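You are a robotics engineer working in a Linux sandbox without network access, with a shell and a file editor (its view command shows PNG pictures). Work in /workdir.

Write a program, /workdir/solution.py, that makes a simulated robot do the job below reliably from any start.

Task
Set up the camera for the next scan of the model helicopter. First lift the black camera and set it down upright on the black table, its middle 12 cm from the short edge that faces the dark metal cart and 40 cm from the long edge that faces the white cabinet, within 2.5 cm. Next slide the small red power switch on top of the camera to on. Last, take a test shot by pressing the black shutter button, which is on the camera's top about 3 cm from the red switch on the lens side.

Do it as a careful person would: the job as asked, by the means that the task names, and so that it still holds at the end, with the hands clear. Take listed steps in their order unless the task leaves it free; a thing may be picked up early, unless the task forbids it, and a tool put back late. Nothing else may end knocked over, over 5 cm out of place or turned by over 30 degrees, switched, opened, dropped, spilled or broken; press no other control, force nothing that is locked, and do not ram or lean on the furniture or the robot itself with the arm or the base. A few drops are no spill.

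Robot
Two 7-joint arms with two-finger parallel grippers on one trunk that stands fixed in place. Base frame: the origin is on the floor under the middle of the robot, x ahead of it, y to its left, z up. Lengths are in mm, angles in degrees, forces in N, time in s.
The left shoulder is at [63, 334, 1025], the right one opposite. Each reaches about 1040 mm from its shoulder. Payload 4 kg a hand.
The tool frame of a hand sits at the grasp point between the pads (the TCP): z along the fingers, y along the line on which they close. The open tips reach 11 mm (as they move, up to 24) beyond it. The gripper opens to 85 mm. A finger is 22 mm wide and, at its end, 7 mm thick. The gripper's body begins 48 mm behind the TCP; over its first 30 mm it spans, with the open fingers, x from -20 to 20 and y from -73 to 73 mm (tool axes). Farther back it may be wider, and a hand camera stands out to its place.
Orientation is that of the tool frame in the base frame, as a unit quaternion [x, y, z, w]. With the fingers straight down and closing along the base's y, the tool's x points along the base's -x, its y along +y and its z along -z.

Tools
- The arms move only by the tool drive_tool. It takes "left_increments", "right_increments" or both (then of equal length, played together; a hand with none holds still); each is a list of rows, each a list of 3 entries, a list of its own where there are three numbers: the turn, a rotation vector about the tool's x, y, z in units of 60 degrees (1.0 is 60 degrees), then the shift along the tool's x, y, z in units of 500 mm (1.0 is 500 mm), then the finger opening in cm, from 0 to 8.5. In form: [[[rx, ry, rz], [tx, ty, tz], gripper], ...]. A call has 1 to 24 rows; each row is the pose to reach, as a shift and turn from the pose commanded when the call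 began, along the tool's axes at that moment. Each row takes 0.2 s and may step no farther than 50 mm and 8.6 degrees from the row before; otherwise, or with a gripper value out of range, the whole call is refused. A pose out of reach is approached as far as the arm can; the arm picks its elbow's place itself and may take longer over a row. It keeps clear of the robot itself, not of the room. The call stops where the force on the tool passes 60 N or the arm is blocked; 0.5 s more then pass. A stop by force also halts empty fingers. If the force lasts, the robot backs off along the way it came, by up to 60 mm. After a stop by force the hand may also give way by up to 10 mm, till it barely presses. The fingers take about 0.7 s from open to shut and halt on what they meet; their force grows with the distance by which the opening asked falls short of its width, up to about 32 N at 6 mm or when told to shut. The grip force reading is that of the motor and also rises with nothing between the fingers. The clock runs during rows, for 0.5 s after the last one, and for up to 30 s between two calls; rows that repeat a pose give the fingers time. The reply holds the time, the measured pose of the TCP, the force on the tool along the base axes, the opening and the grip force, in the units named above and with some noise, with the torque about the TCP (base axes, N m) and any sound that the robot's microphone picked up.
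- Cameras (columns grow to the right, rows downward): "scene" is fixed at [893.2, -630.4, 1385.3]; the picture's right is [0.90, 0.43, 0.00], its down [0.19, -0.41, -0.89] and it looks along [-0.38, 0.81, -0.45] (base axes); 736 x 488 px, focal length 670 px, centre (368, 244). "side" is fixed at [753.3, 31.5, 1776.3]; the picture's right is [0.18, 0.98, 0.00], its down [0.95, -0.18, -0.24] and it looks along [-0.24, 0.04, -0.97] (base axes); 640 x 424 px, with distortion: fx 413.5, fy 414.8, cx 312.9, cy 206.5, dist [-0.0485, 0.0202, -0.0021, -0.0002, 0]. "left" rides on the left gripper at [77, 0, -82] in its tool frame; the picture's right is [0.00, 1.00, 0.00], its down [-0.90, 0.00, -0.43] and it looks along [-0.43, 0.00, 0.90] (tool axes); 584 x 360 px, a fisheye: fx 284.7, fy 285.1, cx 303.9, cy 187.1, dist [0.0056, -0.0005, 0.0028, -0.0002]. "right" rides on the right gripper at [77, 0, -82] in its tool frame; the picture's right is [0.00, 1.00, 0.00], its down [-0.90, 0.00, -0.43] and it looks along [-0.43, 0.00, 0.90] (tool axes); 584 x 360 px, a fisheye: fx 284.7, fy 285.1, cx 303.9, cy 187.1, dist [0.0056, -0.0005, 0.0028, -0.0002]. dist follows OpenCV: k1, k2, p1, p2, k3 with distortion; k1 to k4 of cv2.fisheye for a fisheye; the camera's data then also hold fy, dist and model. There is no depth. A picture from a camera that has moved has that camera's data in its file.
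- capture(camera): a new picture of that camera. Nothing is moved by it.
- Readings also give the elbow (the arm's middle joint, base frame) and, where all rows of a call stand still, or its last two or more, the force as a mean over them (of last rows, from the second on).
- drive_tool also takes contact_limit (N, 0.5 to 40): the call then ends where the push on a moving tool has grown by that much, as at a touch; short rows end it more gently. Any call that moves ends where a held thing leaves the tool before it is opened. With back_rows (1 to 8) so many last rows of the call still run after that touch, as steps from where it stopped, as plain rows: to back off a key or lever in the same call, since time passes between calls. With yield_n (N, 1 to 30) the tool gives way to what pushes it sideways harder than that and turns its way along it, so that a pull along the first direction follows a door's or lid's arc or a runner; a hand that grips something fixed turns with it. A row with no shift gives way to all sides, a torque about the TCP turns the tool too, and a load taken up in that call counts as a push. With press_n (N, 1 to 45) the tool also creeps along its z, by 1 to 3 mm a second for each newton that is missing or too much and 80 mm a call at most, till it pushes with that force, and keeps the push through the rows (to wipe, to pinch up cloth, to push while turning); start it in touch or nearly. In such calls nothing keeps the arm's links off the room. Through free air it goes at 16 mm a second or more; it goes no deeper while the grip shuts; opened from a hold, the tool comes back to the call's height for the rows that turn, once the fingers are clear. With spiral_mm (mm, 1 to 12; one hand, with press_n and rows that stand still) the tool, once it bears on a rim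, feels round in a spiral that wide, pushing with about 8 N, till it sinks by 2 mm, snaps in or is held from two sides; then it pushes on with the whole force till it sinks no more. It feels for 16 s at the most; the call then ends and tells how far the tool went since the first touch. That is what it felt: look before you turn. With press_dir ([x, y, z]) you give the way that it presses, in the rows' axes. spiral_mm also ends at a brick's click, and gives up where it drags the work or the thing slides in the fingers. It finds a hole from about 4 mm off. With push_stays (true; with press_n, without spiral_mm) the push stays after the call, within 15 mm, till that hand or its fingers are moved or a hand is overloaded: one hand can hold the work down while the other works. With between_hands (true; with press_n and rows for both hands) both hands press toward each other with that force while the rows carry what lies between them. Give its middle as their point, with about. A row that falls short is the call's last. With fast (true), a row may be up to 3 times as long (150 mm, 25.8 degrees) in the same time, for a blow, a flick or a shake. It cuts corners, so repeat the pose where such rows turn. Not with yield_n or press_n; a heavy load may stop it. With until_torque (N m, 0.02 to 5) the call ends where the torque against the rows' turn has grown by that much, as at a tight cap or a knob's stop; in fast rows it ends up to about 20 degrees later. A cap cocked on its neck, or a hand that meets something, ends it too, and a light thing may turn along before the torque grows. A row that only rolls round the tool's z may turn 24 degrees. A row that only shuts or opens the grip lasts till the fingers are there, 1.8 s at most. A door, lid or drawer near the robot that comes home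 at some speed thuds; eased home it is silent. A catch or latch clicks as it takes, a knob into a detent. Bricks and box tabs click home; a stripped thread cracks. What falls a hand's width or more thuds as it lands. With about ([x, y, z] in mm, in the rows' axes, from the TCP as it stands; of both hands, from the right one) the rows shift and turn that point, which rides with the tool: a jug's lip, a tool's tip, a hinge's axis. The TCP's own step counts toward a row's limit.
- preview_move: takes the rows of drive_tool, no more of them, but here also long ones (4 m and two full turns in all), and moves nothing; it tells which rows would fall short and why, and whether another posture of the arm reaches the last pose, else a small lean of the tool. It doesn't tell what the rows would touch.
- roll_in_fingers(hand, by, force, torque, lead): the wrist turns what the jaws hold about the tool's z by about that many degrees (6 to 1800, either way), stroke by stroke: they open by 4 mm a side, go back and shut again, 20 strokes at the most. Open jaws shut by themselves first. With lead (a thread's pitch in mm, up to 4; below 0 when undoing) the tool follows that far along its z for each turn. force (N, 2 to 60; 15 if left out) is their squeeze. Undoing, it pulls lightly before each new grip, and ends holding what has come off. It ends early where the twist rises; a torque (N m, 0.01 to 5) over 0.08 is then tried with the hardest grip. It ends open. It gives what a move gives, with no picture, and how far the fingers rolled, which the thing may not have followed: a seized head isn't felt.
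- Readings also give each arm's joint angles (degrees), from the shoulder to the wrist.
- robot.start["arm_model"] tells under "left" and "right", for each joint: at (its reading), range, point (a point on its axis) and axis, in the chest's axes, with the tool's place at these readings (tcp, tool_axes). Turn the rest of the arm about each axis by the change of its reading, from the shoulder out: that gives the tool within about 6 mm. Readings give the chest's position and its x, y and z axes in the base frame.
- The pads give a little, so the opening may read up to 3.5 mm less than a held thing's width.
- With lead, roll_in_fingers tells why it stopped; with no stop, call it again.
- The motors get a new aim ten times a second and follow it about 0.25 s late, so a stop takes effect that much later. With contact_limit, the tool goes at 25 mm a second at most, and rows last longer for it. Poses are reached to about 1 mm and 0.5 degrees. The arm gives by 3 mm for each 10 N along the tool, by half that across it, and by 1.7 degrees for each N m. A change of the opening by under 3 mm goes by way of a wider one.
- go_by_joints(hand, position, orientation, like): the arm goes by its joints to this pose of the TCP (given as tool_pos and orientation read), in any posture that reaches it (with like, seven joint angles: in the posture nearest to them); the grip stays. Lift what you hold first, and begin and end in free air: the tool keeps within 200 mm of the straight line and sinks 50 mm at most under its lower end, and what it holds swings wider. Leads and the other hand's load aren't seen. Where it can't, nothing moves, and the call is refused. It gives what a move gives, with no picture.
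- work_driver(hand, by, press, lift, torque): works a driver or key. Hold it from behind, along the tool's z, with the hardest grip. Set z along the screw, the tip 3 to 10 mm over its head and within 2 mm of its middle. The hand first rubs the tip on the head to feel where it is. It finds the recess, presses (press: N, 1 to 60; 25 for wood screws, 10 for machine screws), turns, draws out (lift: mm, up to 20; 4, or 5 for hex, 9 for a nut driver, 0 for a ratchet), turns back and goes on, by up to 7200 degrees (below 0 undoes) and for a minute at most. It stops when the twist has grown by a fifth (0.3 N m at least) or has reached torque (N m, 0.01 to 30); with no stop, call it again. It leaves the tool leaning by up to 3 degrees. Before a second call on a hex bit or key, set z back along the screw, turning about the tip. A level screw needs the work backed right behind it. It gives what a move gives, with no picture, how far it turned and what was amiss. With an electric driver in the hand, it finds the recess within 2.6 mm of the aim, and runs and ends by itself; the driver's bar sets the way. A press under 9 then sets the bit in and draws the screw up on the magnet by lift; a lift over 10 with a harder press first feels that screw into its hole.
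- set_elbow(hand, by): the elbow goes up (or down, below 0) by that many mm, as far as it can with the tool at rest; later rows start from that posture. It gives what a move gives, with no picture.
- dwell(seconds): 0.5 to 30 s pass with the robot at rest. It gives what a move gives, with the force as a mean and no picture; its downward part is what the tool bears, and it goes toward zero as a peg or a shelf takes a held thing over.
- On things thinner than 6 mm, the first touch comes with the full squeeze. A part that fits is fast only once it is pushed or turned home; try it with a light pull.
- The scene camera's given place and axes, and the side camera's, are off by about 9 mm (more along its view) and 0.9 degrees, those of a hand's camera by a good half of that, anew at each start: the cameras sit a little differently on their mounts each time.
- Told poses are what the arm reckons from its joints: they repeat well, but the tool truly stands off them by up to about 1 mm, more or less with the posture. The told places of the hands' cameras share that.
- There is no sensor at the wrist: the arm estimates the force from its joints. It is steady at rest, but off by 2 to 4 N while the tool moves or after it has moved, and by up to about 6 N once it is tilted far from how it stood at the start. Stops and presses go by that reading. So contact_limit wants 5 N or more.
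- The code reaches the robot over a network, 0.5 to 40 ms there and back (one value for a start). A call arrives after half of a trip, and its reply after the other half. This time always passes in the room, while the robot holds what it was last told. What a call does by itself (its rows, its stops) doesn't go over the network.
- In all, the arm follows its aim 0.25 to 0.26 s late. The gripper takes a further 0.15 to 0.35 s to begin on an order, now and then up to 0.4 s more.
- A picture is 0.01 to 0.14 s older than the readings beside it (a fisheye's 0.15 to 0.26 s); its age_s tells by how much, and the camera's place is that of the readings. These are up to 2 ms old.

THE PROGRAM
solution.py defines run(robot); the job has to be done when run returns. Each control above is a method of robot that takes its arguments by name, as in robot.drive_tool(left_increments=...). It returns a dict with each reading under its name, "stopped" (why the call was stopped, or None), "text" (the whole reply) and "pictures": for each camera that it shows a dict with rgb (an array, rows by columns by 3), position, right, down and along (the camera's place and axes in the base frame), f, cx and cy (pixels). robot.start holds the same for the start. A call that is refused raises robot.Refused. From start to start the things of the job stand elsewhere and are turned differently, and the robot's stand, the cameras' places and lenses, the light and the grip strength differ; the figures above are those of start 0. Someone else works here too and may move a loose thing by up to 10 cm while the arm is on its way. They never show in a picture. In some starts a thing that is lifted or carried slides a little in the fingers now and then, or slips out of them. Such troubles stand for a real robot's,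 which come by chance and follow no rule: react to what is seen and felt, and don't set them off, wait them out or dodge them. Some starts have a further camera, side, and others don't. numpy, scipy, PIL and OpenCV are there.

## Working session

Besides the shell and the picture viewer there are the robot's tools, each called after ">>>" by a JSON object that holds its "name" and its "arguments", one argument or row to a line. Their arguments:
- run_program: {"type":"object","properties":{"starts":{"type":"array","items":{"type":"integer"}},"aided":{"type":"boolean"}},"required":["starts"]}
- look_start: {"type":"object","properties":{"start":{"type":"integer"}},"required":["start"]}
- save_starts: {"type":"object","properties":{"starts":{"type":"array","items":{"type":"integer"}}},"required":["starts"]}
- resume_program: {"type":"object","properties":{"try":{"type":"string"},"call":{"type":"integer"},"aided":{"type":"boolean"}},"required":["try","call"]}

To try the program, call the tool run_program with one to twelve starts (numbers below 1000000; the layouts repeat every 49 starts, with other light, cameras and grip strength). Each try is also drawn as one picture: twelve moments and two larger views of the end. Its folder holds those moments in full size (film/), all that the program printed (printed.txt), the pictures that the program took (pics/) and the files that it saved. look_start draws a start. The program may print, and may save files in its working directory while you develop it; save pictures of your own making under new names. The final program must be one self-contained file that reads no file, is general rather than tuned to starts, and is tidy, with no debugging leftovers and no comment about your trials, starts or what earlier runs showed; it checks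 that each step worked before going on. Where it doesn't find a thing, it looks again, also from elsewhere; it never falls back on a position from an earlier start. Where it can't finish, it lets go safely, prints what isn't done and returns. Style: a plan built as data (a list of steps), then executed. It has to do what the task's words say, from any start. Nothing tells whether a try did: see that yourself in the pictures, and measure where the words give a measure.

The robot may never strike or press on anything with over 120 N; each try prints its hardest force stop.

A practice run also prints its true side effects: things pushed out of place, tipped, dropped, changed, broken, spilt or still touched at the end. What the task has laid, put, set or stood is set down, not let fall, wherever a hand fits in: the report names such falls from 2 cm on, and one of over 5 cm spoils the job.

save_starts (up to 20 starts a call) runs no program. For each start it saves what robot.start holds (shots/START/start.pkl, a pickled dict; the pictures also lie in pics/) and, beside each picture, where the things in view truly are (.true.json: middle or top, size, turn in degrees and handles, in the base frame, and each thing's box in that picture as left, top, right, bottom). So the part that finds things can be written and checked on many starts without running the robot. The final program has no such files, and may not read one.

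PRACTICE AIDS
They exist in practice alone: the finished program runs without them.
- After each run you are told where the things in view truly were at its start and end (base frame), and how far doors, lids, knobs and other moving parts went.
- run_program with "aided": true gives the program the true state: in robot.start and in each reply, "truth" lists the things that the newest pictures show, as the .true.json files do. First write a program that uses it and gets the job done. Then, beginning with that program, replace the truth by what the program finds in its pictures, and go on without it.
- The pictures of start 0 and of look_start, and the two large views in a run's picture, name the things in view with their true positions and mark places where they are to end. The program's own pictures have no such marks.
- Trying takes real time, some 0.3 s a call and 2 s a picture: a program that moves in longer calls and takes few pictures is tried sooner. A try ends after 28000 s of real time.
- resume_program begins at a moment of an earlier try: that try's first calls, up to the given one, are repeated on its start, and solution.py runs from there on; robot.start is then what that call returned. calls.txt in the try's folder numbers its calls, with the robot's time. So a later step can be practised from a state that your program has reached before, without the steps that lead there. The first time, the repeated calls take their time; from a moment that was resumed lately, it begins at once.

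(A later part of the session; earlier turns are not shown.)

```bash
cd /workdir; grep -v '^sight' runs/014_start16/log.txt | sed -n '18,200p' | cut -c1-230
```

```text
MOVE from [139.3  57. ] 97 ((1, 0), array([150.,  72.]), -35, 11, 35)
t54.4 glide True [ 530.2  -30.1 1020.2] err  F [0.  0.5 0.6] w 76.5 q [ 20.  24. -22.  87.  19.  53. -28.]  
t57.2 reach True [ 534.5  -38.  1008.6] err [-0.1 -0.3  0.2] F [-1.4 -0.6  0.1] w 76.5 q [ 17.  28. -28.  82.  21.  60.  14.] dq 1 
t60.0 reach True [ 534.6  -49.7 1002.2] err [-0.2 -0.2 -0. ] F [-2.7  0.2 -0.3] w 76.5 q [ 13.  32. -33.  77.  23.  67.  56.] dq 1 
t62.8 reach True [535.5 -64.6 999.6] err [-0.  -0.1  0.1] F [-0.7  0.9 -0.5] w 76.5 q [  9.  36. -40.  72.  26.  75.  98.] dq 1 
t65.7 reach True [ 536.9  -82.8 1000. ] err [ 0.1 -0.1  0. ] F [-0.4  0.9 -1.5] w 76.5 q [  5.  40. -46.  68.  28.  82. 140.] dq 1 
t67.7 reach True [535.9 -82.7 959.3] err [-0.9  0.  -0.8] F [-1.2  0.9  0.6] w 76.0 q [  4.  42. -45.  73.  29.  76. 139.] dq 1 
t69.7 reach True [537.  -83.  919.8] err [ 0.2 -0.3 -0.5] F [-1.5  1.5  1.3] w 76.5 q [  4.  44. -44.  77.  31.  71. 137.] dq 1 
t73.6 glide True [536.4 -81.9 860.4] err [-0.4  0.8  0.1] F [-1.3  1.1  1.2] w 76.5 q [  6.  48. -40.  82.  33.  63. 135.]  
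t75.4 glide True [536.5 -82.3 860.7] err  F [-1.2 -0.3  2.7] w 56.0 q [  6.  48. -40.  82.  33.  63. 135.]  
t77.1 glide True [536.9 -84.1 894.8] err [ 0.1 -1.4 -0.5] F [ -1.8   0.  -10.3] w 56.0 q [  5.  45. -42.  79.  31.  67. 137.]  
t78.7 reach True [527.8 -79.5 894.9] err [-0.2 -0.5 -0.4] F [ -0.1  -0.6 -10.3] w 56.0 q [  5.  45. -42.  80.  31.  67. 121.] dq 1 
t80.2 reach True [520.3 -73.1 895.1] err [ 0.2 -0.3 -0.2] F [  0.3   0.7 -10.3] w 56.0 q [  6.  44. -43.  81.  32.  66. 105.] dq 1 
t81.7 reach True [513.8 -65.4 894.6] err [ 0.2 -1.  -0.7] F [-1.1  1.  -9.5] w 56.0 q [  7.  44. -43.  82.  31.  66.  89.] dq 1 
t83.2 reach True [509.  -54.9 894.4] err [-0.  -0.5 -0.9] F [ -0.7  -0.2 -10. ] w 56.0 q [  8.  45. -43.  81.  32.  66.  73.] dq 1 
t84.6 reach True [506.8 -43.  895.3] err [-0.   0.1  0. ] F [  0.    0.5 -10.2] w 56.0 q [ 10.  45. -42.  81.  31.  66.  58.] dq 1 
t86.3 reach True [507.  -31.  894.7] err [-0.2  0.3 -0.6] F [-0.6  0.2 -9.1] w 56.0 q [ 11.  46. -43.  79.  32.  68.  42.] dq 1 
t87.8 reach True [509.9 -19.1 895.4] err [-0.2  0.5  0.1] F [-0.4 -0.1 -9. ] w 56.0 q [ 13.  46. -42.  77.  31.  68.  28.] dq 1 
t89.3 reach True [515.9  -8.3 894.7] err [ 0.4  0.3 -0.6] F [-1.   0.3 -9. ] w 56.0 q [ 14.  48. -43.  74.  33.  70.  12.] dq 2 
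t90.7 reach True [523.2   0.9 895.4] err [ 0.1 -0.   0.1] F [ -0.7  -0.2 -10.7] w 56.0 q [ 15.  49. -42.  71.  32.  71.  -2.] dq 2 
t91.6 reach True [522.7   1.6 878.4] err [-0.4  0.7  0.1] F [-0.1  0.7 -9.1] w 56.0 q [ 16.  50. -39.  73.  31.  68.  -2.] dq 1 
t94.2 glide False [523.3   1.3 860.7] err [ 0.6 -0.3  5.4] F [-1.7 -0.8 -8.1] w 56.0 q [ 16.  51. -39.  74.  32.  66.  -2.]  ["stopped in row 10 (right hand): the force on the tool changed by as much as was asked; the commanded po
t95.5 glide True [523.4   1.1 861. ] err  F [ 0.3  0.4 -0.2] w 76.8 q [ 16.  51. -38.  74.  32.  66.  -2.]  
t96.8 glide True [522.9   0.6 920.3] err [-0.2 -0.3  0. ] F [-0.5  1.7 -2.3] w 76.8 q [ 16.  47. -40.  69.  29.  74.   0.]  
t98.8 reach True [522.9   1.3 960.7] err [-0.2  0.4  0.6] F [-0.3  0.8 -1.2] w 76.8 q [ 17.  45. -40.  65.  28.  79.   2.] dq 1 
t99.8 reach True [ 522.7    0.8 1000.3] err [-0.4 -0.1  0.3] F [-0.6  0.1 -1.1] w 76.8 q [ 18.  43. -40.  60.  26.  85.   3.] dq 1 
MOVE from [149.5  72.5] -35 ((1, 60), array([432., 116.]), -20, 11, 18)
t102.5 reach True [481.5  72.  967.9] err [ 0.5 -0.   0.2] F [-3.4  1.3 -0.2] w 76.8 q [ -1.  45. -53.  83.   7.  50.  28.] dq 1 
t104.9 reach True [ 474.9   67.2 1006.4] err [-0.5  0.2  0.1] F [-4.2  1.9 -0.2] w 76.8 q [-21.  45. -68. 107. -11.  16.  51.] dq 2 
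t107.4 reach True [ 487.   -50.2 1000.2] err [ 0.1 -0.1  0.2] F [-4.2  1.6  2.1] w 76.8 q [-41.  47. -82. 131. -33. -20.  79.] dq 4 
t109.6 reach True [486.5 -50.5 955.2] err [-0.4 -0.4 -0.5] F [-2.   0.3  0.8] w 76.8 q [-36.  55. -77. 134. -24. -28.  77.] dq 2 
t111.8 reach True [486.8 -50.5 911.6] err [-0.1 -0.4  0.3] F [-2.1  0.3  1.8] w 76.8 q [-33.  61. -71. 136. -14. -34.  74.] dq 3 
t116.3 glide True [516.1  -6.9 858.7] err [-0.4  0.5 -1. ] F [-3.1  0.   1.8] w 76.8 q [-23.  70. -64. 130. -10. -40.  75.]  
t118.1 glide True [516.4  -7.4 858.4] err  F [-2.2  1.9  1.3] w 56.0 q [-23.  70. -64. 130. -10. -40.  75.]  
t119.4 glide True [516.9  -7.3 878.5] err [0.4 0.1 0.8] F [-5.  -0.8 -8.8] w 56.0 q [-24.  67. -66. 129. -13. -37.  75.]  
t120.4 reach True [516.1  -7.6 877.2] err [-0.4  0.3 -0.5] F [-3.8  0.3 -8.1] w 56.0 q [-23.  65. -64. 130. -10. -37.  70.] dq 2 
t121.8 reach True [553.1  -9.  877.7] err [-0.2  0.4  0. ] F [-4.7  0.7 -9.2] w 56.0 q [-25.  65. -63. 122.  -8. -26.  71.] dq 3 
t123.8 reach False [590.7 -11.2 879.1] err [ 0.5 -0.3  1.4] F [-3.5  0.1  1.1] w 0.0 q [-26.  66. -62. 113.  -6. -15.  72.] dq 5 ['stopped (right hand): the held thing left the tool; the commanded pose is now the measured one']
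t125.3 glide True [590.3 -10.8 878.8] err  F [-4.1 -0.6  0.4] w 76.5 q [-26.  66. -62. 113.  -6. -15.  72.]  
t126.8 glide True [564.1 -56.  930.4] err [-0.2 -0.   0.1] F [-2.   0.  -0.4] w 76.5 q [-35.  59. -67. 119.  -6. -10.  70.]  
t129.2 reach True [ 564.8  -56.1 1000.1] err [ 0.5 -0.1  0.1] F [-3.8  1.  -0.5] w 76.5 q [-38.  49. -71. 116. -10.  -1.  65.] dq 18 
MOVE from [198.9  82.2] -31 ((1, 78), array([432., 116.]), -27, 10, 18)
t131.7 reach True [ 603.   -86.  1051.8] err [-0.1  0.1  0.1] F [-2.9  0.2 -0.8] w 76.5 q [-32.  33. -56. 122.  23. -23.  36.] dq 2 
t133.9 reach True [ 533.9  -51.  1000. ] err [0.1 0.7 0. ] F [-2.6 -1.5  2.3] w 76.5 q [-29.  45. -45. 130.  52. -45.   8.] dq 1 
t136.1 reach True [533.5 -51.3 946. ] err [-0.3  0.4  0. ] F [-1.9 -0.4  2.2] w 76.5 q [-25.  54. -39. 130.  52. -51.  16.] dq 1 
t138.2 reach True [534.  -51.8 891.7] err [ 0.2 -0.1 -0.2] F [-2.1 -0.7  1.8] w 76.5 q [-22.  62. -34. 129.  52. -56.  23.] dq 1 
t142.5 glide True [563.2  -0.6 854.4] err [-0.7  0.7 -0.6] F [-3.9 -0.3  2.1] w 76.5 q [-14.  68. -34. 120.  48. -55.  24.]  
t144.4 glide True [563.2  -0.8 854.6] err  F [-2.5  0.6  0.1] w 56.0 q [-14.  69. -34. 120.  48. -55.  24.]  
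t145.7 glide True [564.4  -2.1 873. ] err [ 0.5 -0.8  0. ] F [-2.1  1.7 -9.4] w 56.0 q [-15.  66. -35. 122.  47. -54.  23.]  
t146.6 reach True [563.3 -11.4 873.3] err [-0.6  0.1  0.3] F [-1.9  1.1 -8.2] w 56.0 q [-17.  67. -37. 122.  48. -52.  25.] dq 1 
t147.9 reach True [600.6 -12.1 871.9] err [-0.4 -0.2 -1.1] F [-3.6  2.1 -8.2] w 56.0 q [-17.  67. -37. 115.  54. -48.  17.] dq 1 
t149.0 reach True [638.5 -12.5 872.8] err [ 0.5 -0.1 -0.2] F [-4.1  0.4 -9.4] w 56.0 q [-18.  68. -37. 107.  61. -43.   8.] dq 1 
t150.3 reach True [674.5 -12.8 872. ] err [-0.6  0.1 -1. ] F [-2.4  1.8 -9.3] w 56.0 q [-17.  69. -38.  99.  70. -40.  -2.] dq 1 
t152.4 reach True [712.4 -13.1 872.7] err [ 0.2  0.3 -0.3] F [-4.2  0.3 -9. ] w 56.0 q [-16.  70. -36.  90.  78. -39. -13.] dq 1 
t153.7 reach True [749.1 -13.6 872.6] err [-0.2  0.3 -0.4] F [-2.3 -1.  -8.4] w 56.0 q [-14.  72. -35.  81.  88. -39. -25.] dq 2 
t154.7 reach True [772.5   8.2 873.2] err [-0.1  0.1  0.2] F [ -3.1  -0.1 -10. ] w 56.0 q [-12.  75. -39.  74.  94. -35. -31.] dq 2 
t156.0 reach True [795.8  30.3 873. ] err [-0.1  0.2  0. ] F [-4.2 -0.3 -7.8] w 56.0 q [-12.  80. -47.  67. 107. -28. -39.] dq 3 
t157.0 reach True [795.4  30.2 872.3] err [-0.5  0.1 -0.7] F [-3.4 -1.6 -8.1] w 56.0 q [-11.  79. -45.  67. 104. -30. -38.] dq 1 
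t159.6 glide False [795.7  29.8 856.6] err [ 0.3 -0.4  6.6] F [-1.   1.2 -3.1] w 56.0 q [-11.  80. -45.  66. 104. -30. -37.]  ["stopped in row 9 (right hand): the force on the tool changed by as much as was asked; the commanded po
t161.9 glide True [795.3  30.  855.5] err  F [-3.6 -0.6  3.1] w 76.8 q [-11.  81. -45.  66. 104. -30. -37.]  
t163.4 glide True [769.7 -22.1 892.8] err [0.4 0.1 0.9] F [-3.2 -0.1 -0.1] w 76.8 q [-18.  75. -45.  76. 103. -32. -35.]  
t165.5 reach True [769.1 -22.1 946. ] err [-0.2  0.1  0. ] F [-3.8  0.6  0.4] w 76.8 q [-17.  68. -43.  78. 102. -33. -40.] dq 1 
t166.6 reach True [769.4 -22.5 999.9] err [ 0.1 -0.3 -0.1] F [-3.6  1.  -0.8] w 76.8 q [-18.  62. -44.  77. 106. -32. -49.] dq 2 
t168.0 glide True [769.5 -22.4 999.7] err  F [-3.8  0.8  0.4] w 60.8 q [-18.  63. -44.  77. 106. -32. -49.]  
t170.0 reach True [ 718.   -36.1 1000. ] err [-0.3  0.4  0. ] F [-3.   0.  -0.2] w 60.8 q [ -4.  46. -14.  86.  94. -46. -54.] dq 1 
t172.3 reach True [718.2 -36.6 952.4] err [-0.1 -0.1 -0.9] F [-2.7 -0.8  2.2] w 60.8 q [ -4.  50. -13.  88.  89. -46. -46.] dq 1 
t174.4 reach True [718.6 -36.4 906.9] err [0.3 0.1 0.2] F [-3.5  0.9  3. ] w 60.8 q [ -4.  55. -14.  88.  86. -46. -39.] dq 1 
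t176.9 glide True [718.  -36.7 906.4] err  F [-3.5  1.   1.8] w 0.0 q [ -4.  55. -14.  88.  86. -46. -39.]  
t180.3 glide True [743.7  13.1 860.6] err [ 0.5 -0.1 -0.4] F [-3.1 -1.1  2.3] w 0.0 q [  1.  63. -14.  80.  83. -42. -37.]  
t181.6 glide True [750.6   9.1 861.4] err [ 0.2 -0.5  0.4] F [-3.3  0.   2.2] w 0.0 q [  1.  63. -14.  79.  83. -42. -38.]  
t182.3 glide True [751.8   9.1 861.3] err [-0.4  0.4  0.3] F [-4.3  1.9  0.8] w 0.0 q [  1.  63. -14.  78.  85. -43. -40.]  
t183.2 glide True [754.    8.4 861.2] err [0.  0.6 0.2] F [-3.5  0.8  0.6] w 0.0 q [  1.  63. -14.  78.  84. -42. -40.]  
t184.2 glide True [755.4   6.2 861. ] err [-0.3 -0.7 -0. ] F [-3.7  0.1  0.2] w 0.0 q [  1.  64. -14.  77.  86. -43. -41.]  
t185.1 glide True [757.8   6.1 860.6] err [ 0.3  0.1 -0.4] F [-3.9 -0.3  0.8] w 0.0 q [  1.  64. -13.  77.  86. -43. -41.]  
t185.8 glide True [759.6   5.6 861. ] err [ 0.3  0.5 -0. ] F [-3.5  0.8 -0.2] w 0.0 q [  1.  64. -14.  77.  85. -43. -41.]  
t186.7 glide True [761.4   3.6 861.1] err [ 0.3 -0.6  0.1] F [-2.9 -0.3  0.9] w 0.0 q [  1.  64. -13.  76.  86. -43. -42.]  
t187.4 glide True [762.7   3.5 861.3] err [-0.2  0.2  0.3] F [-4.  -0.3  0.8] w 0.0 q [  1.  64. -13.  76.  86. -43. -41.]  
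t188.3 glide True [764.3   3.3 860.7] err [-0.4  0.9 -0.3] F [-4.2 -0.5  1.7] w 0.0 q [  1.  64. -13.  76.  87. -43. -43.]  ['heard: click']
t189.4 glide True [742.7  12.4 861. ] err [-0.5 -0.8 -0. ] F [-3.6  0.3  1. ] w 0.0 q [  1.  63. -14.  80.  83. -42. -37.]  
t190.9 glide True [719.  -36.7 906.8] err [ 0.7 -0.2  0.1] F [-2.6  2.   1.2] w 0.0 q [ -4.  55. -13.  88.  85. -46. -39.]  
t192.4 glide True [718.9 -36.7 906.6] err  F [-3.1  1.7  1.4] w 60.5 q [ -4.  55. -13.  88.  85. -46. -39.]  
t194.5 reach True [718.2 -36.3 953. ] err [-0.1  0.2 -0.3] F [-2.2  0.1 -1.2] w 60.5 q [ -3.  50. -12.  88.  89. -46. -46.] dq 1 
t195.6 reach True [ 718.2  -36.3 1000.4] err [-0.1  0.2  0.4] F [-4.2  0.6  0.7] w 60.5 q [ -4.  45. -13.  86.  94. -46. -54.] dq 1 
t197.2 reach True [773.7 -64.  998.9] err [-0.1  0.1 -1.1] F [-4.5  0.3  1.2] w 60.5 q [  1.  51.   0.  74.  95. -56. -63.] dq 0 
t199.2 reach True [773.8 -64.2 957.6] err [-0.  -0.1  0. ] F [-3.7 -1.7  1.6] w 60.5 q [  0.  54.  -1.  75.  92. -55. -57.] dq 1 
t201.2 reach True [773.9 -64.5 914.8] err [ 0.1 -0.4 -0.4] F [-2.4 -1.3  1. ] w 60.5 q [  0.  58.  -1.  75.  89. -55. -52.] dq 1 
t203.9 glide True [773.9 -64.6 915.1] err  F [-2.  -1.3  1.9] w 0.0 q [  0.  58.  -0.  75.  89. -55. -52.]  
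t207.3 glide True [799.  -13.9 869.5] err [ 0.3  0.5 -0. ] F [-4.3 -0.8  2.4] w 0.0 q [  5.  66.  -1.  67.  86. -51. -52.]  
t210.8 glide True [798.4 -14.5 857.6] err [-0.3 -0.1  3.1] F [-3.7  0.1  5.7] w 0.0 q [  4.  67.  -2.  67.  86. -51. -50.]  ['heard: click']
t211.8 glide True [799.1 -14.2 866.2] err [ 0.4  0.2 -3.3] F [-2.8  0.5  0.7] w 0.0 q [  5.  66.  -1.  67.  87. -51. -52.]  
t213.3 glide True [773.3 -64.3 916. ] err [-0.5 -0.2  0.8] F [-3.4  0.   0.3] w 0.0 q [  0.  58.  -1.  76.  88. -55. -51.]  
t214.6 glide True [773.5 -64.2 915.1] err  F [-3.4 -0.6  0.9] w 60.0 q [  0.  58.  -1.  76.  88. -55. -51.]  
t216.6 reach True [773.8 -64.6 957.2] err [-0.  -0.5 -0.4] F [-3.5  0.1 -0.5] w 60.0 q [  1.  54.  -0.  75.  91. -56. -57.] dq 0 
t217.6 reach True [773.9 -64.5 999.4] err [ 0.1 -0.4 -0.6] F [-3.7  0.5 -0.3] w 60.0 q [  1.  51.   1.  74.  94. -56. -62.] dq 1 
t218.9 glide True [773.9 -64.5 999.5] err  F [-3.6  1.4 -0.5] w 85.1 q [  1.  51.   1.  74.  94. -56. -62.]  
t221.6 reach True [ 780.6  -19.9 1020.3] err [0.1 0.1 0.3] F [-2.6 -0.5 -1.6] w 85.1 q [  34.   46.   40.   71.  100.  -48. -103.] dq 2 
```

View /workdir/runs/014_start16/film.png

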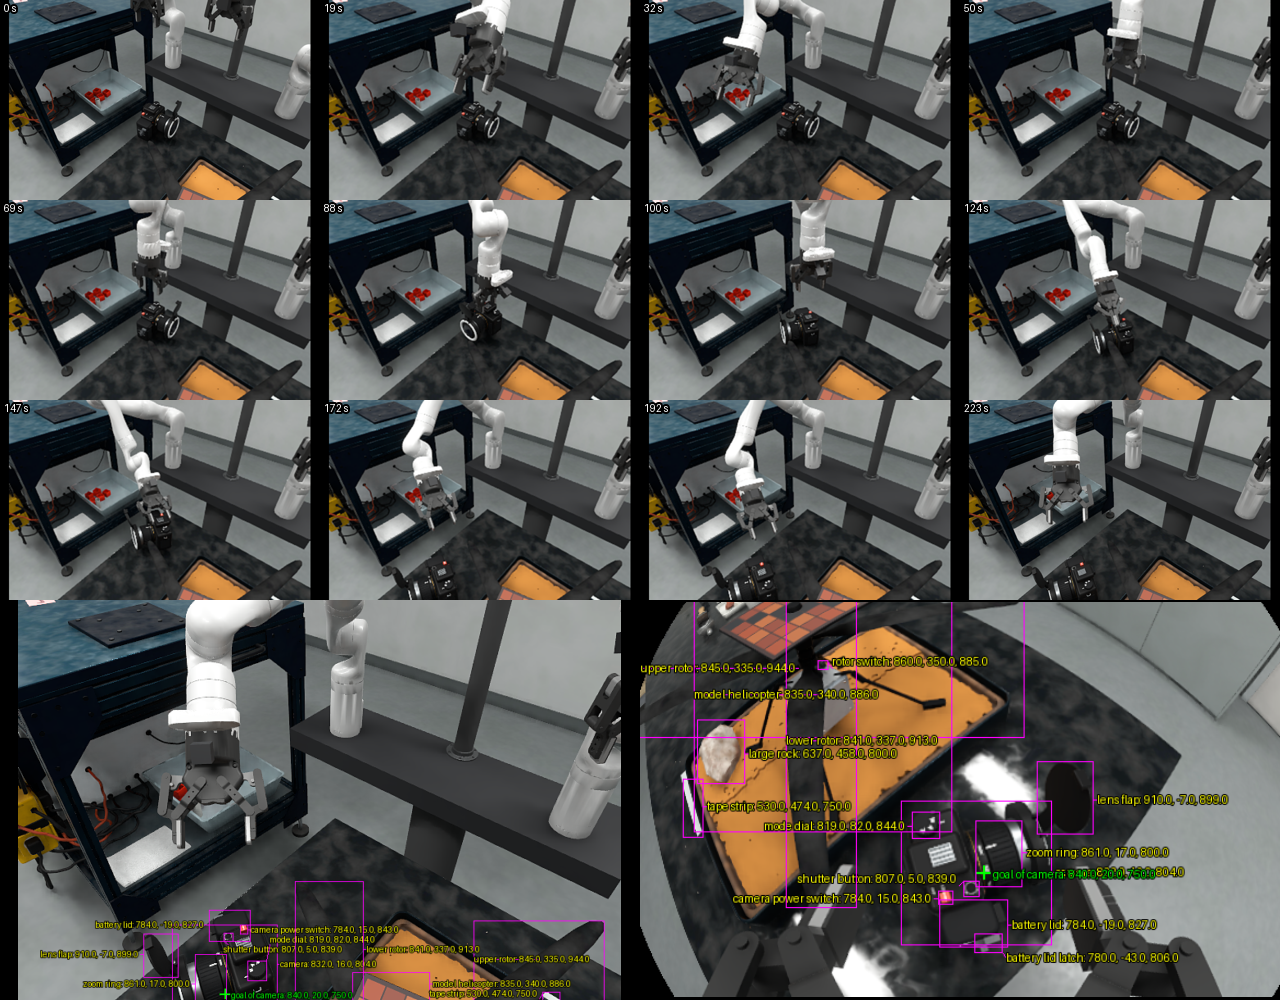

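```bash
cd /workdir; ls; ls src runs; wc -l src/*; cat mk.sh; cat src/head.py src/a_geo.py src/b_things.py
```

```text
an1.py
an2.py
an3.py
an4.py
e1.py
e2.py
e3.py
e4.py
e5.py
e6.py
e7.py
kin.py
lib0.py
m1.py
m2.py
m3.py
m4.py
mk.sh
p1.py
p2.py
p3.py
pics
runs
shots
solution.py
src
start0
tab.py
tile.py
v
vis.py
runs:
002_start1
004_start2
005_start2
006_start2
007_start23
007_start28
007_start8
008_start2
009_start2
010_start20
011_start1
012_start1
013_start1
013_start16
014_start1
014_start16

src:
a_geo.py
b_things.py
c_plan.py
d_arm.py
f_job.py
head.py
y_log.py
z_aided.py
  224 src/a_geo.py
   30 src/b_things.py
  167 src/c_plan.py
   63 src/d_arm.py
  258 src/f_job.py
    7 src/head.py
   20 src/y_log.py
   38 src/z_aided.py
  807 total
#!/bin/bash
cd /workdir; for f in "$@"; do cat src/$f.py; echo; echo; done > solution.py; python3 -c "import ast;ast.parse(open('solution.py').read())"
from functools import lru_cache
from itertools import product
from typing import NamedTuple
import cv2
import numpy as np
from scipy.spatial.transform import Rotation
TABLE_HEIGHT = 750.0
# ---------------------------------------------------------------- geometry

UP = np.array([0.0, 0.0, 1.0])


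def turn(axis, degrees):
    """Rotation matrix (or a stack of them) about one of the base axes."""
    angle = np.radians(degrees)
    k = "xyz".index(axis)
    i, j = (k + 1) % 3, (k + 2) % 3
    matrix = np.zeros(np.shape(angle) + (3, 3))
    matrix[..., k, k] = 1
    matrix[..., i, i] = matrix[..., j, j] = np.cos(angle)
    matrix[..., j, i] = np.sin(angle)
    matrix[..., i, j] = -np.sin(angle)
    return matrix


def wrap(degrees):
    return (degrees + 180) % 360 - 180


def attitude(azimuth, tilt):
    """Fingers leaning from straight down toward an azimuth, the hand camera on the upper side."""
    return turn("z", azimuth) @ turn("y", -tilt) @ np.diag([1.0, -1.0, -1.0])


class Pose(NamedTuple):
    """Place and axes of the tool."""
    p: np.ndarray
    R: np.ndarray

    def shifted(self, by):
        return Pose(self.p + by, self.R)


class Spot(NamedTuple):
    """A frame that lies on the table top."""
    x: float
    y: float
    yaw: float

    @property
    def origin(self):
        return np.array([self.x, self.y, TABLE_HEIGHT])

    def point(self, local):
        return self.origin + np.asarray(local, float) @ turn("z", self.yaw).T

    def local(self, point):
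        return (np.asarray(point, float) - self.origin) @ turn("z", self.yaw)

    def spot(self, x, y, yaw):
        return Spot(*self.point([x, y, 0])[:2], self.yaw + yaw)

    def distance(self, other):
        return float(np.hypot(self.x - other.x, self.y - other.y))

    def boxes(self, extents):
        """Rows (middle, half size, yaw) for boxes given as x, y and z ranges in this frame."""
        extents = np.asarray(extents, float)
        low, high = extents[:, 0::2], extents[:, 1::2]
        return np.c_[self.point((low + high) / 2), (high - low) / 2, np.full(len(extents), self.yaw)]


def between(a, b, step, turn_step):
    """Poses on the straight way from a (left out) to b."""
    rotation = Rotation.from_matrix(a.R.T @ b.R).as_rotvec()
    count = max(np.linalg.norm(b.p - a.p) / step, np.degrees(np.linalg.norm(rotation)) / turn_step)
    shares = np.linspace(0, 1, int(np.ceil(count - 1e-6)) + 1)[1:]
    return [Pose(a.p + s * (b.p - a.p), a.R @ Rotation.from_rotvec(s * rotation).as_matrix()) for s in shares]


def along(poses, step, turn_step=15):
    """The way through the poses, filled up to the given steps."""
    return poses[:1] + [pose for a, b in zip(poses, poses[1:]) for pose in between(a, b, step, turn_step)]


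def gap(centres, radii, boxes):
    """Least distance from spheres (along the last axis but one) to boxes; below 0 where they overlap."""
    least = np.inf
    for box in boxes:
        beyond = np.abs((centres - box[:3]) @ turn("z", box[6])) - box[3:6]
        least = np.minimum(least, np.linalg.norm(np.maximum(beyond, 0), axis=-1) + np.minimum(beyond.max(-1), 0))
    return (least - radii).min(-1)


# ---------------------------------------------------------------- the right arm and its hand

SHOULDER = np.array([60.0, -330.0, 1025.0])
UPPER_ARM, FOREARM, WRIST_TO_TCP = 420.9, 314.4, 309.6
LINK_RADIUS = 50
JOINT_LOW = np.array([-168, 8, -168, 14, -168, -110, -168])
JOINT_HIGH = np.array([168, 119, 168, 139, 168, 110, 168])
JOINT_STEP = np.array([16, 16, 20, 20, 35, 20, 35])  # the most from one waypoint to the next
SHOULDER_TORQUE = 34.8  # N m; the arm sags beyond it
SWIVELS = np.arange(-40, 111, 5.0)  # elbow about the shoulder-wrist line: 0 is up, 90 out to the right


def fingertip(opening):
    """How far the tips reach beyond the TCP."""
    return np.sqrt(57.15 ** 2 - (opening / 2 - 4.9) ** 2) - 32


def hand_spheres(opening):
    """Centres (tool frame) and radii of spheres that cover gripper, hand camera and wrist."""
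    half, tip = opening / 2, fingertip(opening)
    swing = np.arcsin(37.6 / 57.15) - np.arcsin((half - 4.9) / 57.15)
    knuckle = np.array([0, 24 + 32 * np.cos(swing), -88 + 32 * np.sin(swing)])
    joint = np.array([0, half + 18, tip - 53])
    finger = [(x, half + 5, tip - z, 6) for x in (-6, 6) for z in (5, 16, 27)] + [(0, half + 9, tip - 40, 14)]
    finger += [(*(joint + s * (knuckle - joint)), 15) for s in (0, 0.33, 0.67, 1)]
    finger += [(x, half / 2 + 12, tip - 62, 12) for x in (-9, 9)]
    spheres = finger + [(x, -y, z, r) for x, y, z, r in finger]
    spheres += [(0, 0, -z, 43) for z in range(100, 311, 35)]
    spheres += [(80, 0, -97, 30), (55, 0, -120, 25)] + [(60, y, -170, 25) for y in (-25, 0, 25)]
    spheres = np.array(spheres, float)
    return spheres[:, :3], spheres[:, 3]


def hand_gap(poses, opening, boxes):
    centres, radii = hand_spheres(opening)
    return gap(np.array([pose.p + centres @ pose.R.T for pose in poses]), radii, boxes).min()


def link_gap(elbow, wrist, boxes):
    shares = np.linspace(0, 1, 6)[:, None]
    elbow, wrist = elbow[..., None, :], wrist[..., None, :]
    centres = np.concatenate([elbow + shares * (wrist - elbow), elbow + shares[1:4] * (SHOULDER - elbow)], -2)
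    return gap(centres, LINK_RADIUS, boxes)


def forward(joints):
    """Tool pose, elbow and wrist at these joint angles."""
    upper = turn("z", joints[0]) @ turn("y", joints[1])
    fore = upper @ turn("z", -joints[2]) @ turn("y", joints[3])
    tool = fore @ turn("z", -joints[4]) @ turn("y", joints[5]) @ turn("z", 180 - joints[6])
    elbow = SHOULDER + UPPER_ARM * upper[:, 2]
    wrist = elbow + FOREARM * fore[:, 2]
    return Pose(wrist + WRIST_TO_TCP * tool[:, 2], tool), elbow, wrist


def shoulder_torque(tcp, elbow, wrist, load):
    """Gravity torque (N m) on the joint that lifts the upper arm, with a load (kg) at the fingers."""
    upper = elbow - SHOULDER
    moment = (5.12 + load) * upper + (3.14 + load) * (wrist - elbow) + (1.15 + 1.04 * load) * (tcp - wrist)
    return 9.81e-3 * (moment[..., :2] * upper[..., :2]).sum(-1) / np.linalg.norm(upper[..., :2], axis=-1)


def postures(pose, load, boxes):
    """Joint angles that reach a pose, one row for each elbow swivel and wrist flip, and what each costs."""
    wrist = pose.p - WRIST_TO_TCP * pose.R[:, 2]
    span = np.linalg.norm(wrist - SHOULDER)
    line = (wrist - SHOULDER) / span
    foot = (UPPER_ARM ** 2 - FOREARM ** 2 + span ** 2) / (2 * span)
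    if foot >= UPPER_ARM:
        return np.zeros((2 * len(SWIVELS), 7)), np.full(2 * len(SWIVELS), np.inf)
    up = (UP - line * line[2]) / np.hypot(*line[:2])
    swivel = np.radians(np.tile(SWIVELS, 2))[:, None]
    flip = np.repeat([1, -1], len(SWIVELS))
    outward = np.cos(swivel) * up + np.sin(swivel) * np.cross(line, up)
    elbow = SHOULDER + foot * line + np.sqrt(UPPER_ARM ** 2 - foot ** 2) * outward

    def angles(direction, sign=1):
        return (np.degrees(np.arctan2(sign * direction[:, 1], sign * direction[:, 0])),
                sign * np.degrees(np.arctan2(np.hypot(direction[:, 0], direction[:, 1]), direction[:, 2])))

    q1, q2 = angles(elbow - SHOULDER)
    upper = turn("z", q1) @ turn("y", q2)
    q3, q4 = angles(np.einsum("kji,kj->ki", upper, wrist - elbow))
    rest = np.swapaxes(upper @ turn("z", q3) @ turn("y", q4), 1, 2) @ pose.R @ turn("z", 180)
    q5, q6 = angles(rest[:, :, 2], flip)
    q7 = np.degrees(np.arctan2(flip * rest[:, 2, 1], -flip * rest[:, 2, 0]))
    joints = np.c_[q1, q2, -q3, q4, -q5, q6, -q7]
    spare_angle = np.minimum(joints - JOINT_LOW, JOINT_HIGH - joints).min(1)
    spare_torque = SHOULDER_TORQUE - shoulder_torque(pose.p, elbow, wrist, load)
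    spare_room = link_gap(elbow, wrist, boxes) - 15
    cost = (np.exp(-spare_angle.clip(0) / 8) + 6 * np.exp(-spare_torque.clip(0)) + np.exp(-spare_room.clip(0) / 25)
            + 0.5 * np.exp(-np.abs(q6) / 10) + 0.1 * swivel[:, 0] ** 2)
    return joints, np.where((spare_angle > 0) & (spare_torque > 0) & (spare_room > 0), cost, np.inf)


def posture_path(poses, loads, boxes, joints_now):
    """The cheapest smooth run of postures through the poses: a list of (pose, joint angles), and its worst cost."""
    layers, parents, total = [], [], None
    for pose, load in zip(poses, loads):
        joints, cost = postures(pose, load, boxes)
        if layers:
            change = np.abs(joints[:, None] - layers[-1][0][None]) / JOINT_STEP
            options = np.where(change.max(2) < 1, total + 2 * (change ** 2).sum(2), np.inf)
            parents.append(options.argmin(1))
            total = options.min(1) + cost
        else:
            total = cost + np.abs(joints - joints_now).max(1) / 60
        if not np.isfinite(total).any():
            return None, np.inf
        layers.append((joints, cost))
    picks = [total.argmin()]
    for parent in reversed(parents):
        picks.insert(0, parent[picks[0]])
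    return ([(pose, joints[pick]) for pose, (joints, _), pick in zip(poses, layers, picks)],
            max(cost[pick] for (_, cost), pick in zip(layers, picks)))


def joint_line(a, b, step):
    return list(np.linspace(a, b, max(int(np.ceil(np.abs(b - a).max() / step)), 1) + 1)[1:])


def transfer(start, end, opening, boxes):
    """Joint waypoints from one posture to another that keep clear of the boxes, or None."""
    def room(line):
        poses, elbows, wrists = zip(*map(forward, line))
        return min(hand_gap(poses, opening, boxes), link_gap(np.array(elbows), np.array(wrists), boxes).min())

    needed = min(40, room([start, end]) - 8)
    ways = [[start, end]]
    for shoulder, elbow in ((15, 0), (15, 20), (30, 0), (30, 30), (45, 20), (45, 50)):
        def raised(joints):
            return np.clip(joints - [0, shoulder, 0, elbow, 0, 0, 0], JOINT_LOW, JOINT_HIGH)
        ways += [[start, raised((start + end) / 2), end], [start, raised(start), raised(end), end]]
    for way in ways:
        if room([joints for a, b in zip(way, way[1:]) for joints in joint_line(a, b, 5)]) >= needed:
            return [joints for a, b in zip(way, way[1:]) for joints in joint_line(a, b, 45)]
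    return None
# ---------------------------------------------------------------- the shapes of the things

# The camera's frame: origin on the table under its middle, x along the lens, y to its left.
CAMERA_MASS = 0.97
CAMERA_LOW_PARTS = [
    (-63, -5, -33, 64, 0, 88),  # body
    (-67, -11, -7, 35, 88, 108),  # viewfinder hump
    (-54, -28, 41, 67, 88, 98),  # mode dial
    (-57, 6, -80, -33, 0, 83),  # battery lid
    (-5, 48, -18, 46, 18, 82),  # lens
]
CAMERA_FRONT_PARTS = [
    (48, 68, -30, 58, 6, 94),  # hood
    (66, 88, -21, 49, 94, 190),  # raised lens flap
]
CAMERA_PARTS = CAMERA_LOW_PARTS + CAMERA_FRONT_PARTS
CAMERA_SKIN = np.array([
    point for part in CAMERA_PARTS
    for point in product(*(np.linspace(low, high, int((high - low) / 25) + 2) for low, high in zip(part[::2], part[1::2])))
    if point[2] > 30])
DECK = 88.0
HUMP_X, HUMP_WIDTH = -39.0, 56.0
SHOE = np.array([-37.0, 14.0, 108.0])
SWITCH_OFF = np.array([-53.0, -22.0, 94.0])
SWITCH_TRAVEL = 10.0
BUTTON = np.array([-17.0, -21.3, 91.0])

# The frame of the rotor blade that overhangs the table: origin under its tip, x toward the hub.
BLADE_HEIGHT = 158.0
BLADE_PARTS = [(0, 70, -17, 17, 150, 166), (70, 315, -26, 26, 150, 170)]
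```

```bash
cd /workdir; cat src/c_plan.py src/d_arm.py
```

```text
# ---------------------------------------------------------------- planning the camera's moves

HOVER = 250.0  # height of the TCP over the table that clears everything in the working area
LANE = 72.0  # distance from the short edge at which the camera passes the blade
GOAL_YAWS = (-20, -27, -34, -41)  # lens directions, from the table's x, that leave the switch facing the arm
STAGING_YAW = -35
STAGING_XS = (110, 150, 190, 230)
MARGINS = (12, 3)  # the clearance wanted, and the least that will do


def filled(spots):
    """A close-set track through the spots."""
    track = spots[:1]
    for a, b in zip(spots, spots[1:]):
        count = int(np.ceil(max(a.distance(b) / 40, abs(b.yaw - a.yaw) / 15)))
        track += [Spot(*values) for values in np.linspace(a, b, count + 1)[1:]]
    return track


class Grip(NamedTuple):
    """A pinch on front and back of the viewfinder hump, from the camera's right (side 1) or left (-1)."""
    side: int
    tilt: float

    opening, width, load, lifts = HUMP_WIDTH + 20, HUMP_WIDTH, CAMERA_MASS, (35, 18)

    def pose(self, camera, lift=0.0):
        axes, lean = attitude(camera.yaw + 90 * self.side, self.tilt), np.sin(np.radians(self.tilt))
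        tips = camera.point([HUMP_X, 8 + 8 * self.side * lean, DECK + 2 + 11 * lean + lift])
        return Pose(tips - fingertip(self.width) * axes[:, 2], axes)

    def camera(self, pose):
        """Where the camera is when it is gripped at this pose."""
        yaw = np.degrees(np.arctan2(self.side * pose.R[1, 1], self.side * pose.R[0, 1]))
        return Spot(*(pose.p - self.pose(Spot(0, 0, yaw)).p)[:2], yaw)

    def tracks(self, start, target, table):
        def at(x, y, yaw):
            return table.spot(x, y, 0)._replace(yaw=yaw)

        (x0, y0, _), (x1, _, _) = table.local(start.origin), table.local(target.origin)
        swing = wrap(target.yaw - start.yaw)
        for yaw in [start.yaw + swing] + [start.yaw + swing - np.sign(swing) * 360] * int(abs(swing) > 80):
            end = target._replace(yaw=yaw)
            for vias in ([], [end._replace(yaw=start.yaw)], [start._replace(yaw=yaw)],
                         [at(x0, LANE, start.yaw), at(x1 + (x0 - x1) / 5, LANE, yaw)],
                         [at(x1, y0, start.yaw), end._replace(yaw=start.yaw)]):
                yield filled([start, *vias, end])


class Nudge(NamedTuple):
    """A push with shut fingers that turns the camera on the table, for where no grip can be reached."""
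    tips: tuple  # where the fingertips start, a little clear of the camera, in its frame
    azimuth: float
    pivot: tuple  # what the camera turns about under this push
    sense: int

    opening, width, load, lifts = 0.0, 0.0, 0.0, (0,)

    def pose(self, camera, lift=0.0):
        axes = attitude(camera.yaw + self.azimuth, 50)
        return Pose(camera.point([*self.tips, 48 + lift]) - fingertip(0) * axes[:, 2], axes)

    def turned(self, camera, degrees):
        return camera.spot(*self.pivot, self.sense * degrees).spot(-self.pivot[0], -self.pivot[1], 0)

    def tracks(self, start, target, table):
        yield [self.turned(start, angle) for angle in np.arange(0, abs(target.yaw - start.yaw) + 11, 10)]


GRIPS = [Grip(side, tilt) for side in (1, -1) for tilt in (0, 15, 30, 45, 60)] + [Grip(1, 78)]
NUDGES = [
    *(Nudge((55, -52), azimuth, (-47, 5), 1) for azimuth in (140, 115)),  # the hood, from its right
    *(Nudge((55, 80), azimuth, (-47, 5), -1) for azimuth in (-140, -115)),  # the hood, from its left
    *(Nudge((-85, 50), azimuth, (-10, -50), -1) for azimuth in (-15, 15)),  # the left end of the back
]


class Move(NamedTuple):
    """One handling of the camera. Each leg is a list of (pose, joint angles)."""
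    grip: Grip
    target: Spot
    way_in: list
    carry: list
    way_out: list


def strain(pose, load, room):
    """How awkward the easiest posture for a pose is; infinite where there is none."""
    return postures(pose, load, room.all_boxes)[1].min()


def way_out(pose, camera, opening, room):
    """The roomiest reachable way from a pose at the camera up to hovering height: (clearance, poses)."""
    boxes = np.r_[room.obstacles, camera.boxes(CAMERA_FRONT_PARTS)]
    back, rise = -pose.R[:, 2], np.hypot(*pose.R[:2, 2]) * UP
    sidesteps = [np.zeros(3)] + [turn("z", heading) @ [70, 0, 0] for heading in (-90, -135, 180, -45, 0)]
    ways = []
    for first, sidestep in product((60 * back + 25 * rise, 60 * back + 5 * rise, 25 * back + 25 * rise), sidesteps):
        corners = [pose, pose.shifted(first), pose.shifted(first + sidestep)]
        corners.append(corners[-1].shifted((TABLE_HEIGHT + HOVER - corners[-1].p[2]) * UP))
        near, away = (hand_gap(along(part, 15), opening, boxes) for part in (corners[:2], corners[1:]))
        ways.append((min(near, away, 25) + min(away, 40) / 2 - 0.2 * len(ways), min(near, away), corners))
    for _, clear, corners in sorted(ways, key=lambda way: -way[0]):
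        if all(np.isfinite(strain(corner, 0, room)) for corner in corners):
            return clear, along(corners, 75)
    return -np.inf, None


@lru_cache(maxsize=None)
def access(grip, camera, room):
    """How the hand gets at the camera for a grip: (clearance, way out from there, strain)."""
    effort = strain(grip.pose(camera, grip.lifts[-1]), grip.load, room)
    if np.isfinite(effort) and hand_gap([grip.pose(camera)], grip.opening, room.obstacles) >= MARGINS[-1]:
        return (*way_out(grip.pose(camera), camera, grip.opening, room), effort)
    return -np.inf, None, effort


def plan_move(camera, choices, room, joints_now, margin):
    """The best workable move among the choices of (grip, target) that keeps the margin, or None."""
    standing = gap(camera.point(CAMERA_SKIN), 3, room.obstacles)
    options = []
    for grip, target in choices:
        if access(grip, camera, room)[0] < margin or access(grip, target, room)[0] < margin:
            continue
        clear_in, way_in, effort_in = access(grip, camera, room)
        clear_out, retreat, effort_out = access(grip, target, room)
        for spots, lift in product(grip.tracks(camera, target, room.table), grip.lifts):
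            carry = [grip.pose(spot, lift) for spot in spots] + [grip.pose(target, grip.lifts[-1])]
            skin = gap(np.array([spot.point(CAMERA_SKIN + lift * UP) for spot in spots]), 3, room.obstacles)
            clear = min(clear_in, clear_out, hand_gap(carry, grip.width, room.obstacles), *skin[1:])
            if clear >= margin and skin[0] >= min(margin, standing - 10):
                merit = min(clear, 28) + lift / 2 - 3 * (effort_in + effort_out) - 0.4 * len(spots)
                options.append((merit, grip, target, way_in[::-1], carry, retreat))
    best, best_merit = None, -np.inf
    for merit, grip, target, way_in, carry, retreat in sorted(options, key=lambda option: -option[0])[:80]:
        if merit < best_merit + 5:
            break
        loads = [0] * (len(way_in) - 1) + [grip.load] * (len(carry) + 2) + [0] * (len(retreat) - 1)
        legs, worst = posture_path(way_in + carry + retreat, loads, room.all_boxes, joints_now)
        if merit - 6 * worst > best_merit:
            best_merit = merit - 6 * worst
            best = Move(grip, target, legs[:len(way_in)], legs[len(way_in):-len(retreat)], legs[-len(retreat):])
    return best


def plan_next_move(camera, room, joints_now):
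    """A move to the goal if there is one, else one after which the camera can be gripped better."""
    to_goal = list(product([Grip(1, 60), Grip(1, 78)], [room.goal(yaw) for yaw in GOAL_YAWS]))
    places = [room.table.spot(x, LANE, STAGING_YAW) for x in STAGING_XS]

    def stages():
        for margin in MARGINS:
            yield margin, to_goal
            yield margin, product(GRIPS, [spot for spot in places if plan_move(spot, to_goal, room, joints_now, margin)])
            yield margin, product(GRIPS, [spot._replace(yaw=camera.yaw + swing) for spot in places
                                          for swing in (0, -45, 45) if spot.x < camera.x - 50 or spot.y < camera.y - 50])
        nudged = [(nudge, nudge.turned(camera, angle)) for nudge in NUDGES for angle in (40, 60, 80)]
        for margin in MARGINS:
            yield MARGINS[-1], [(nudge, spot) for nudge, spot in nudged if room.stands_on_table(spot) and any(
                access(grip, spot, room)[0] >= margin and access(grip, spot, room)[2] < 3 for grip in GRIPS)]

    for margin, choices in stages():
        move = plan_move(camera, choices, room, joints_now, margin)
        if move:
            return move
    return None
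# ---------------------------------------------------------------- driving an arm

class Arm:
    """One arm of the robot and its latest readings."""

    def __init__(self, robot, hand):
        self.robot, self.hand = robot, hand
        self.reply = robot.start
        self.opening = 85.0

    def read(self, name):
        return np.asarray(self.reply[f"{self.hand}_{name}"], float)

    @property
    def pose(self):
        return Pose(self.read("tool_pos"), Rotation.from_quat(self.read("orientation")).as_matrix())

    @property
    def joints(self):
        return self.read("joint angles")

    @property
    def width(self):
        return float(self.read("gripper_width"))

    @property
    def clicked(self):
        return any("heard" in line and "click" in line for line in self.reply["text"].splitlines())

    def glide(self, *poses, step=40, **options):
        """Straight through the poses, in rows of the given length. Tells whether it went all the way."""
        way = along([self.pose, *poses], step, 8)[1:] or [self.pose]
        for first in range(0, len(way), 24):
            here = self.pose
            rows = [[(Rotation.from_matrix(here.R.T @ pose.R).as_rotvec(degrees=True) / 60).tolist(),
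                     (here.R.T @ (pose.p - here.p) / 500).tolist(), self.opening / 10]
                    for pose in way[first:first + 24]]
            self.reply = self.robot.drive_tool(**{f"{self.hand}_increments": rows}, **options)
            if self.reply["stopped"]:
                return False
        return True

    def set_fingers(self, opening):
        if opening != self.opening:
            self.opening = opening
            self.glide()

    def reach(self, pose, joints):
        """By the joints to a nearby pose, in the posture given. Tells whether it got there."""
        try:
            self.reply = self.robot.go_by_joints(
                hand=self.hand, position=pose.p.tolist(), like=joints.tolist(),
                orientation=Rotation.from_matrix(pose.R).as_quat().tolist())
        except self.robot.Refused:
            return False
        return not self.reply["stopped"]

    def travel(self, pose, joints, boxes):
        """Through free air to a pose anywhere, clear of the boxes. Tells whether it got there."""
        way = transfer(self.joints, joints, self.opening, boxes)
        if way is None:
            return False
        return all(self.reach(forward(via)[0], via) for via in way[:-1]) and self.reach(pose, joints)
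```

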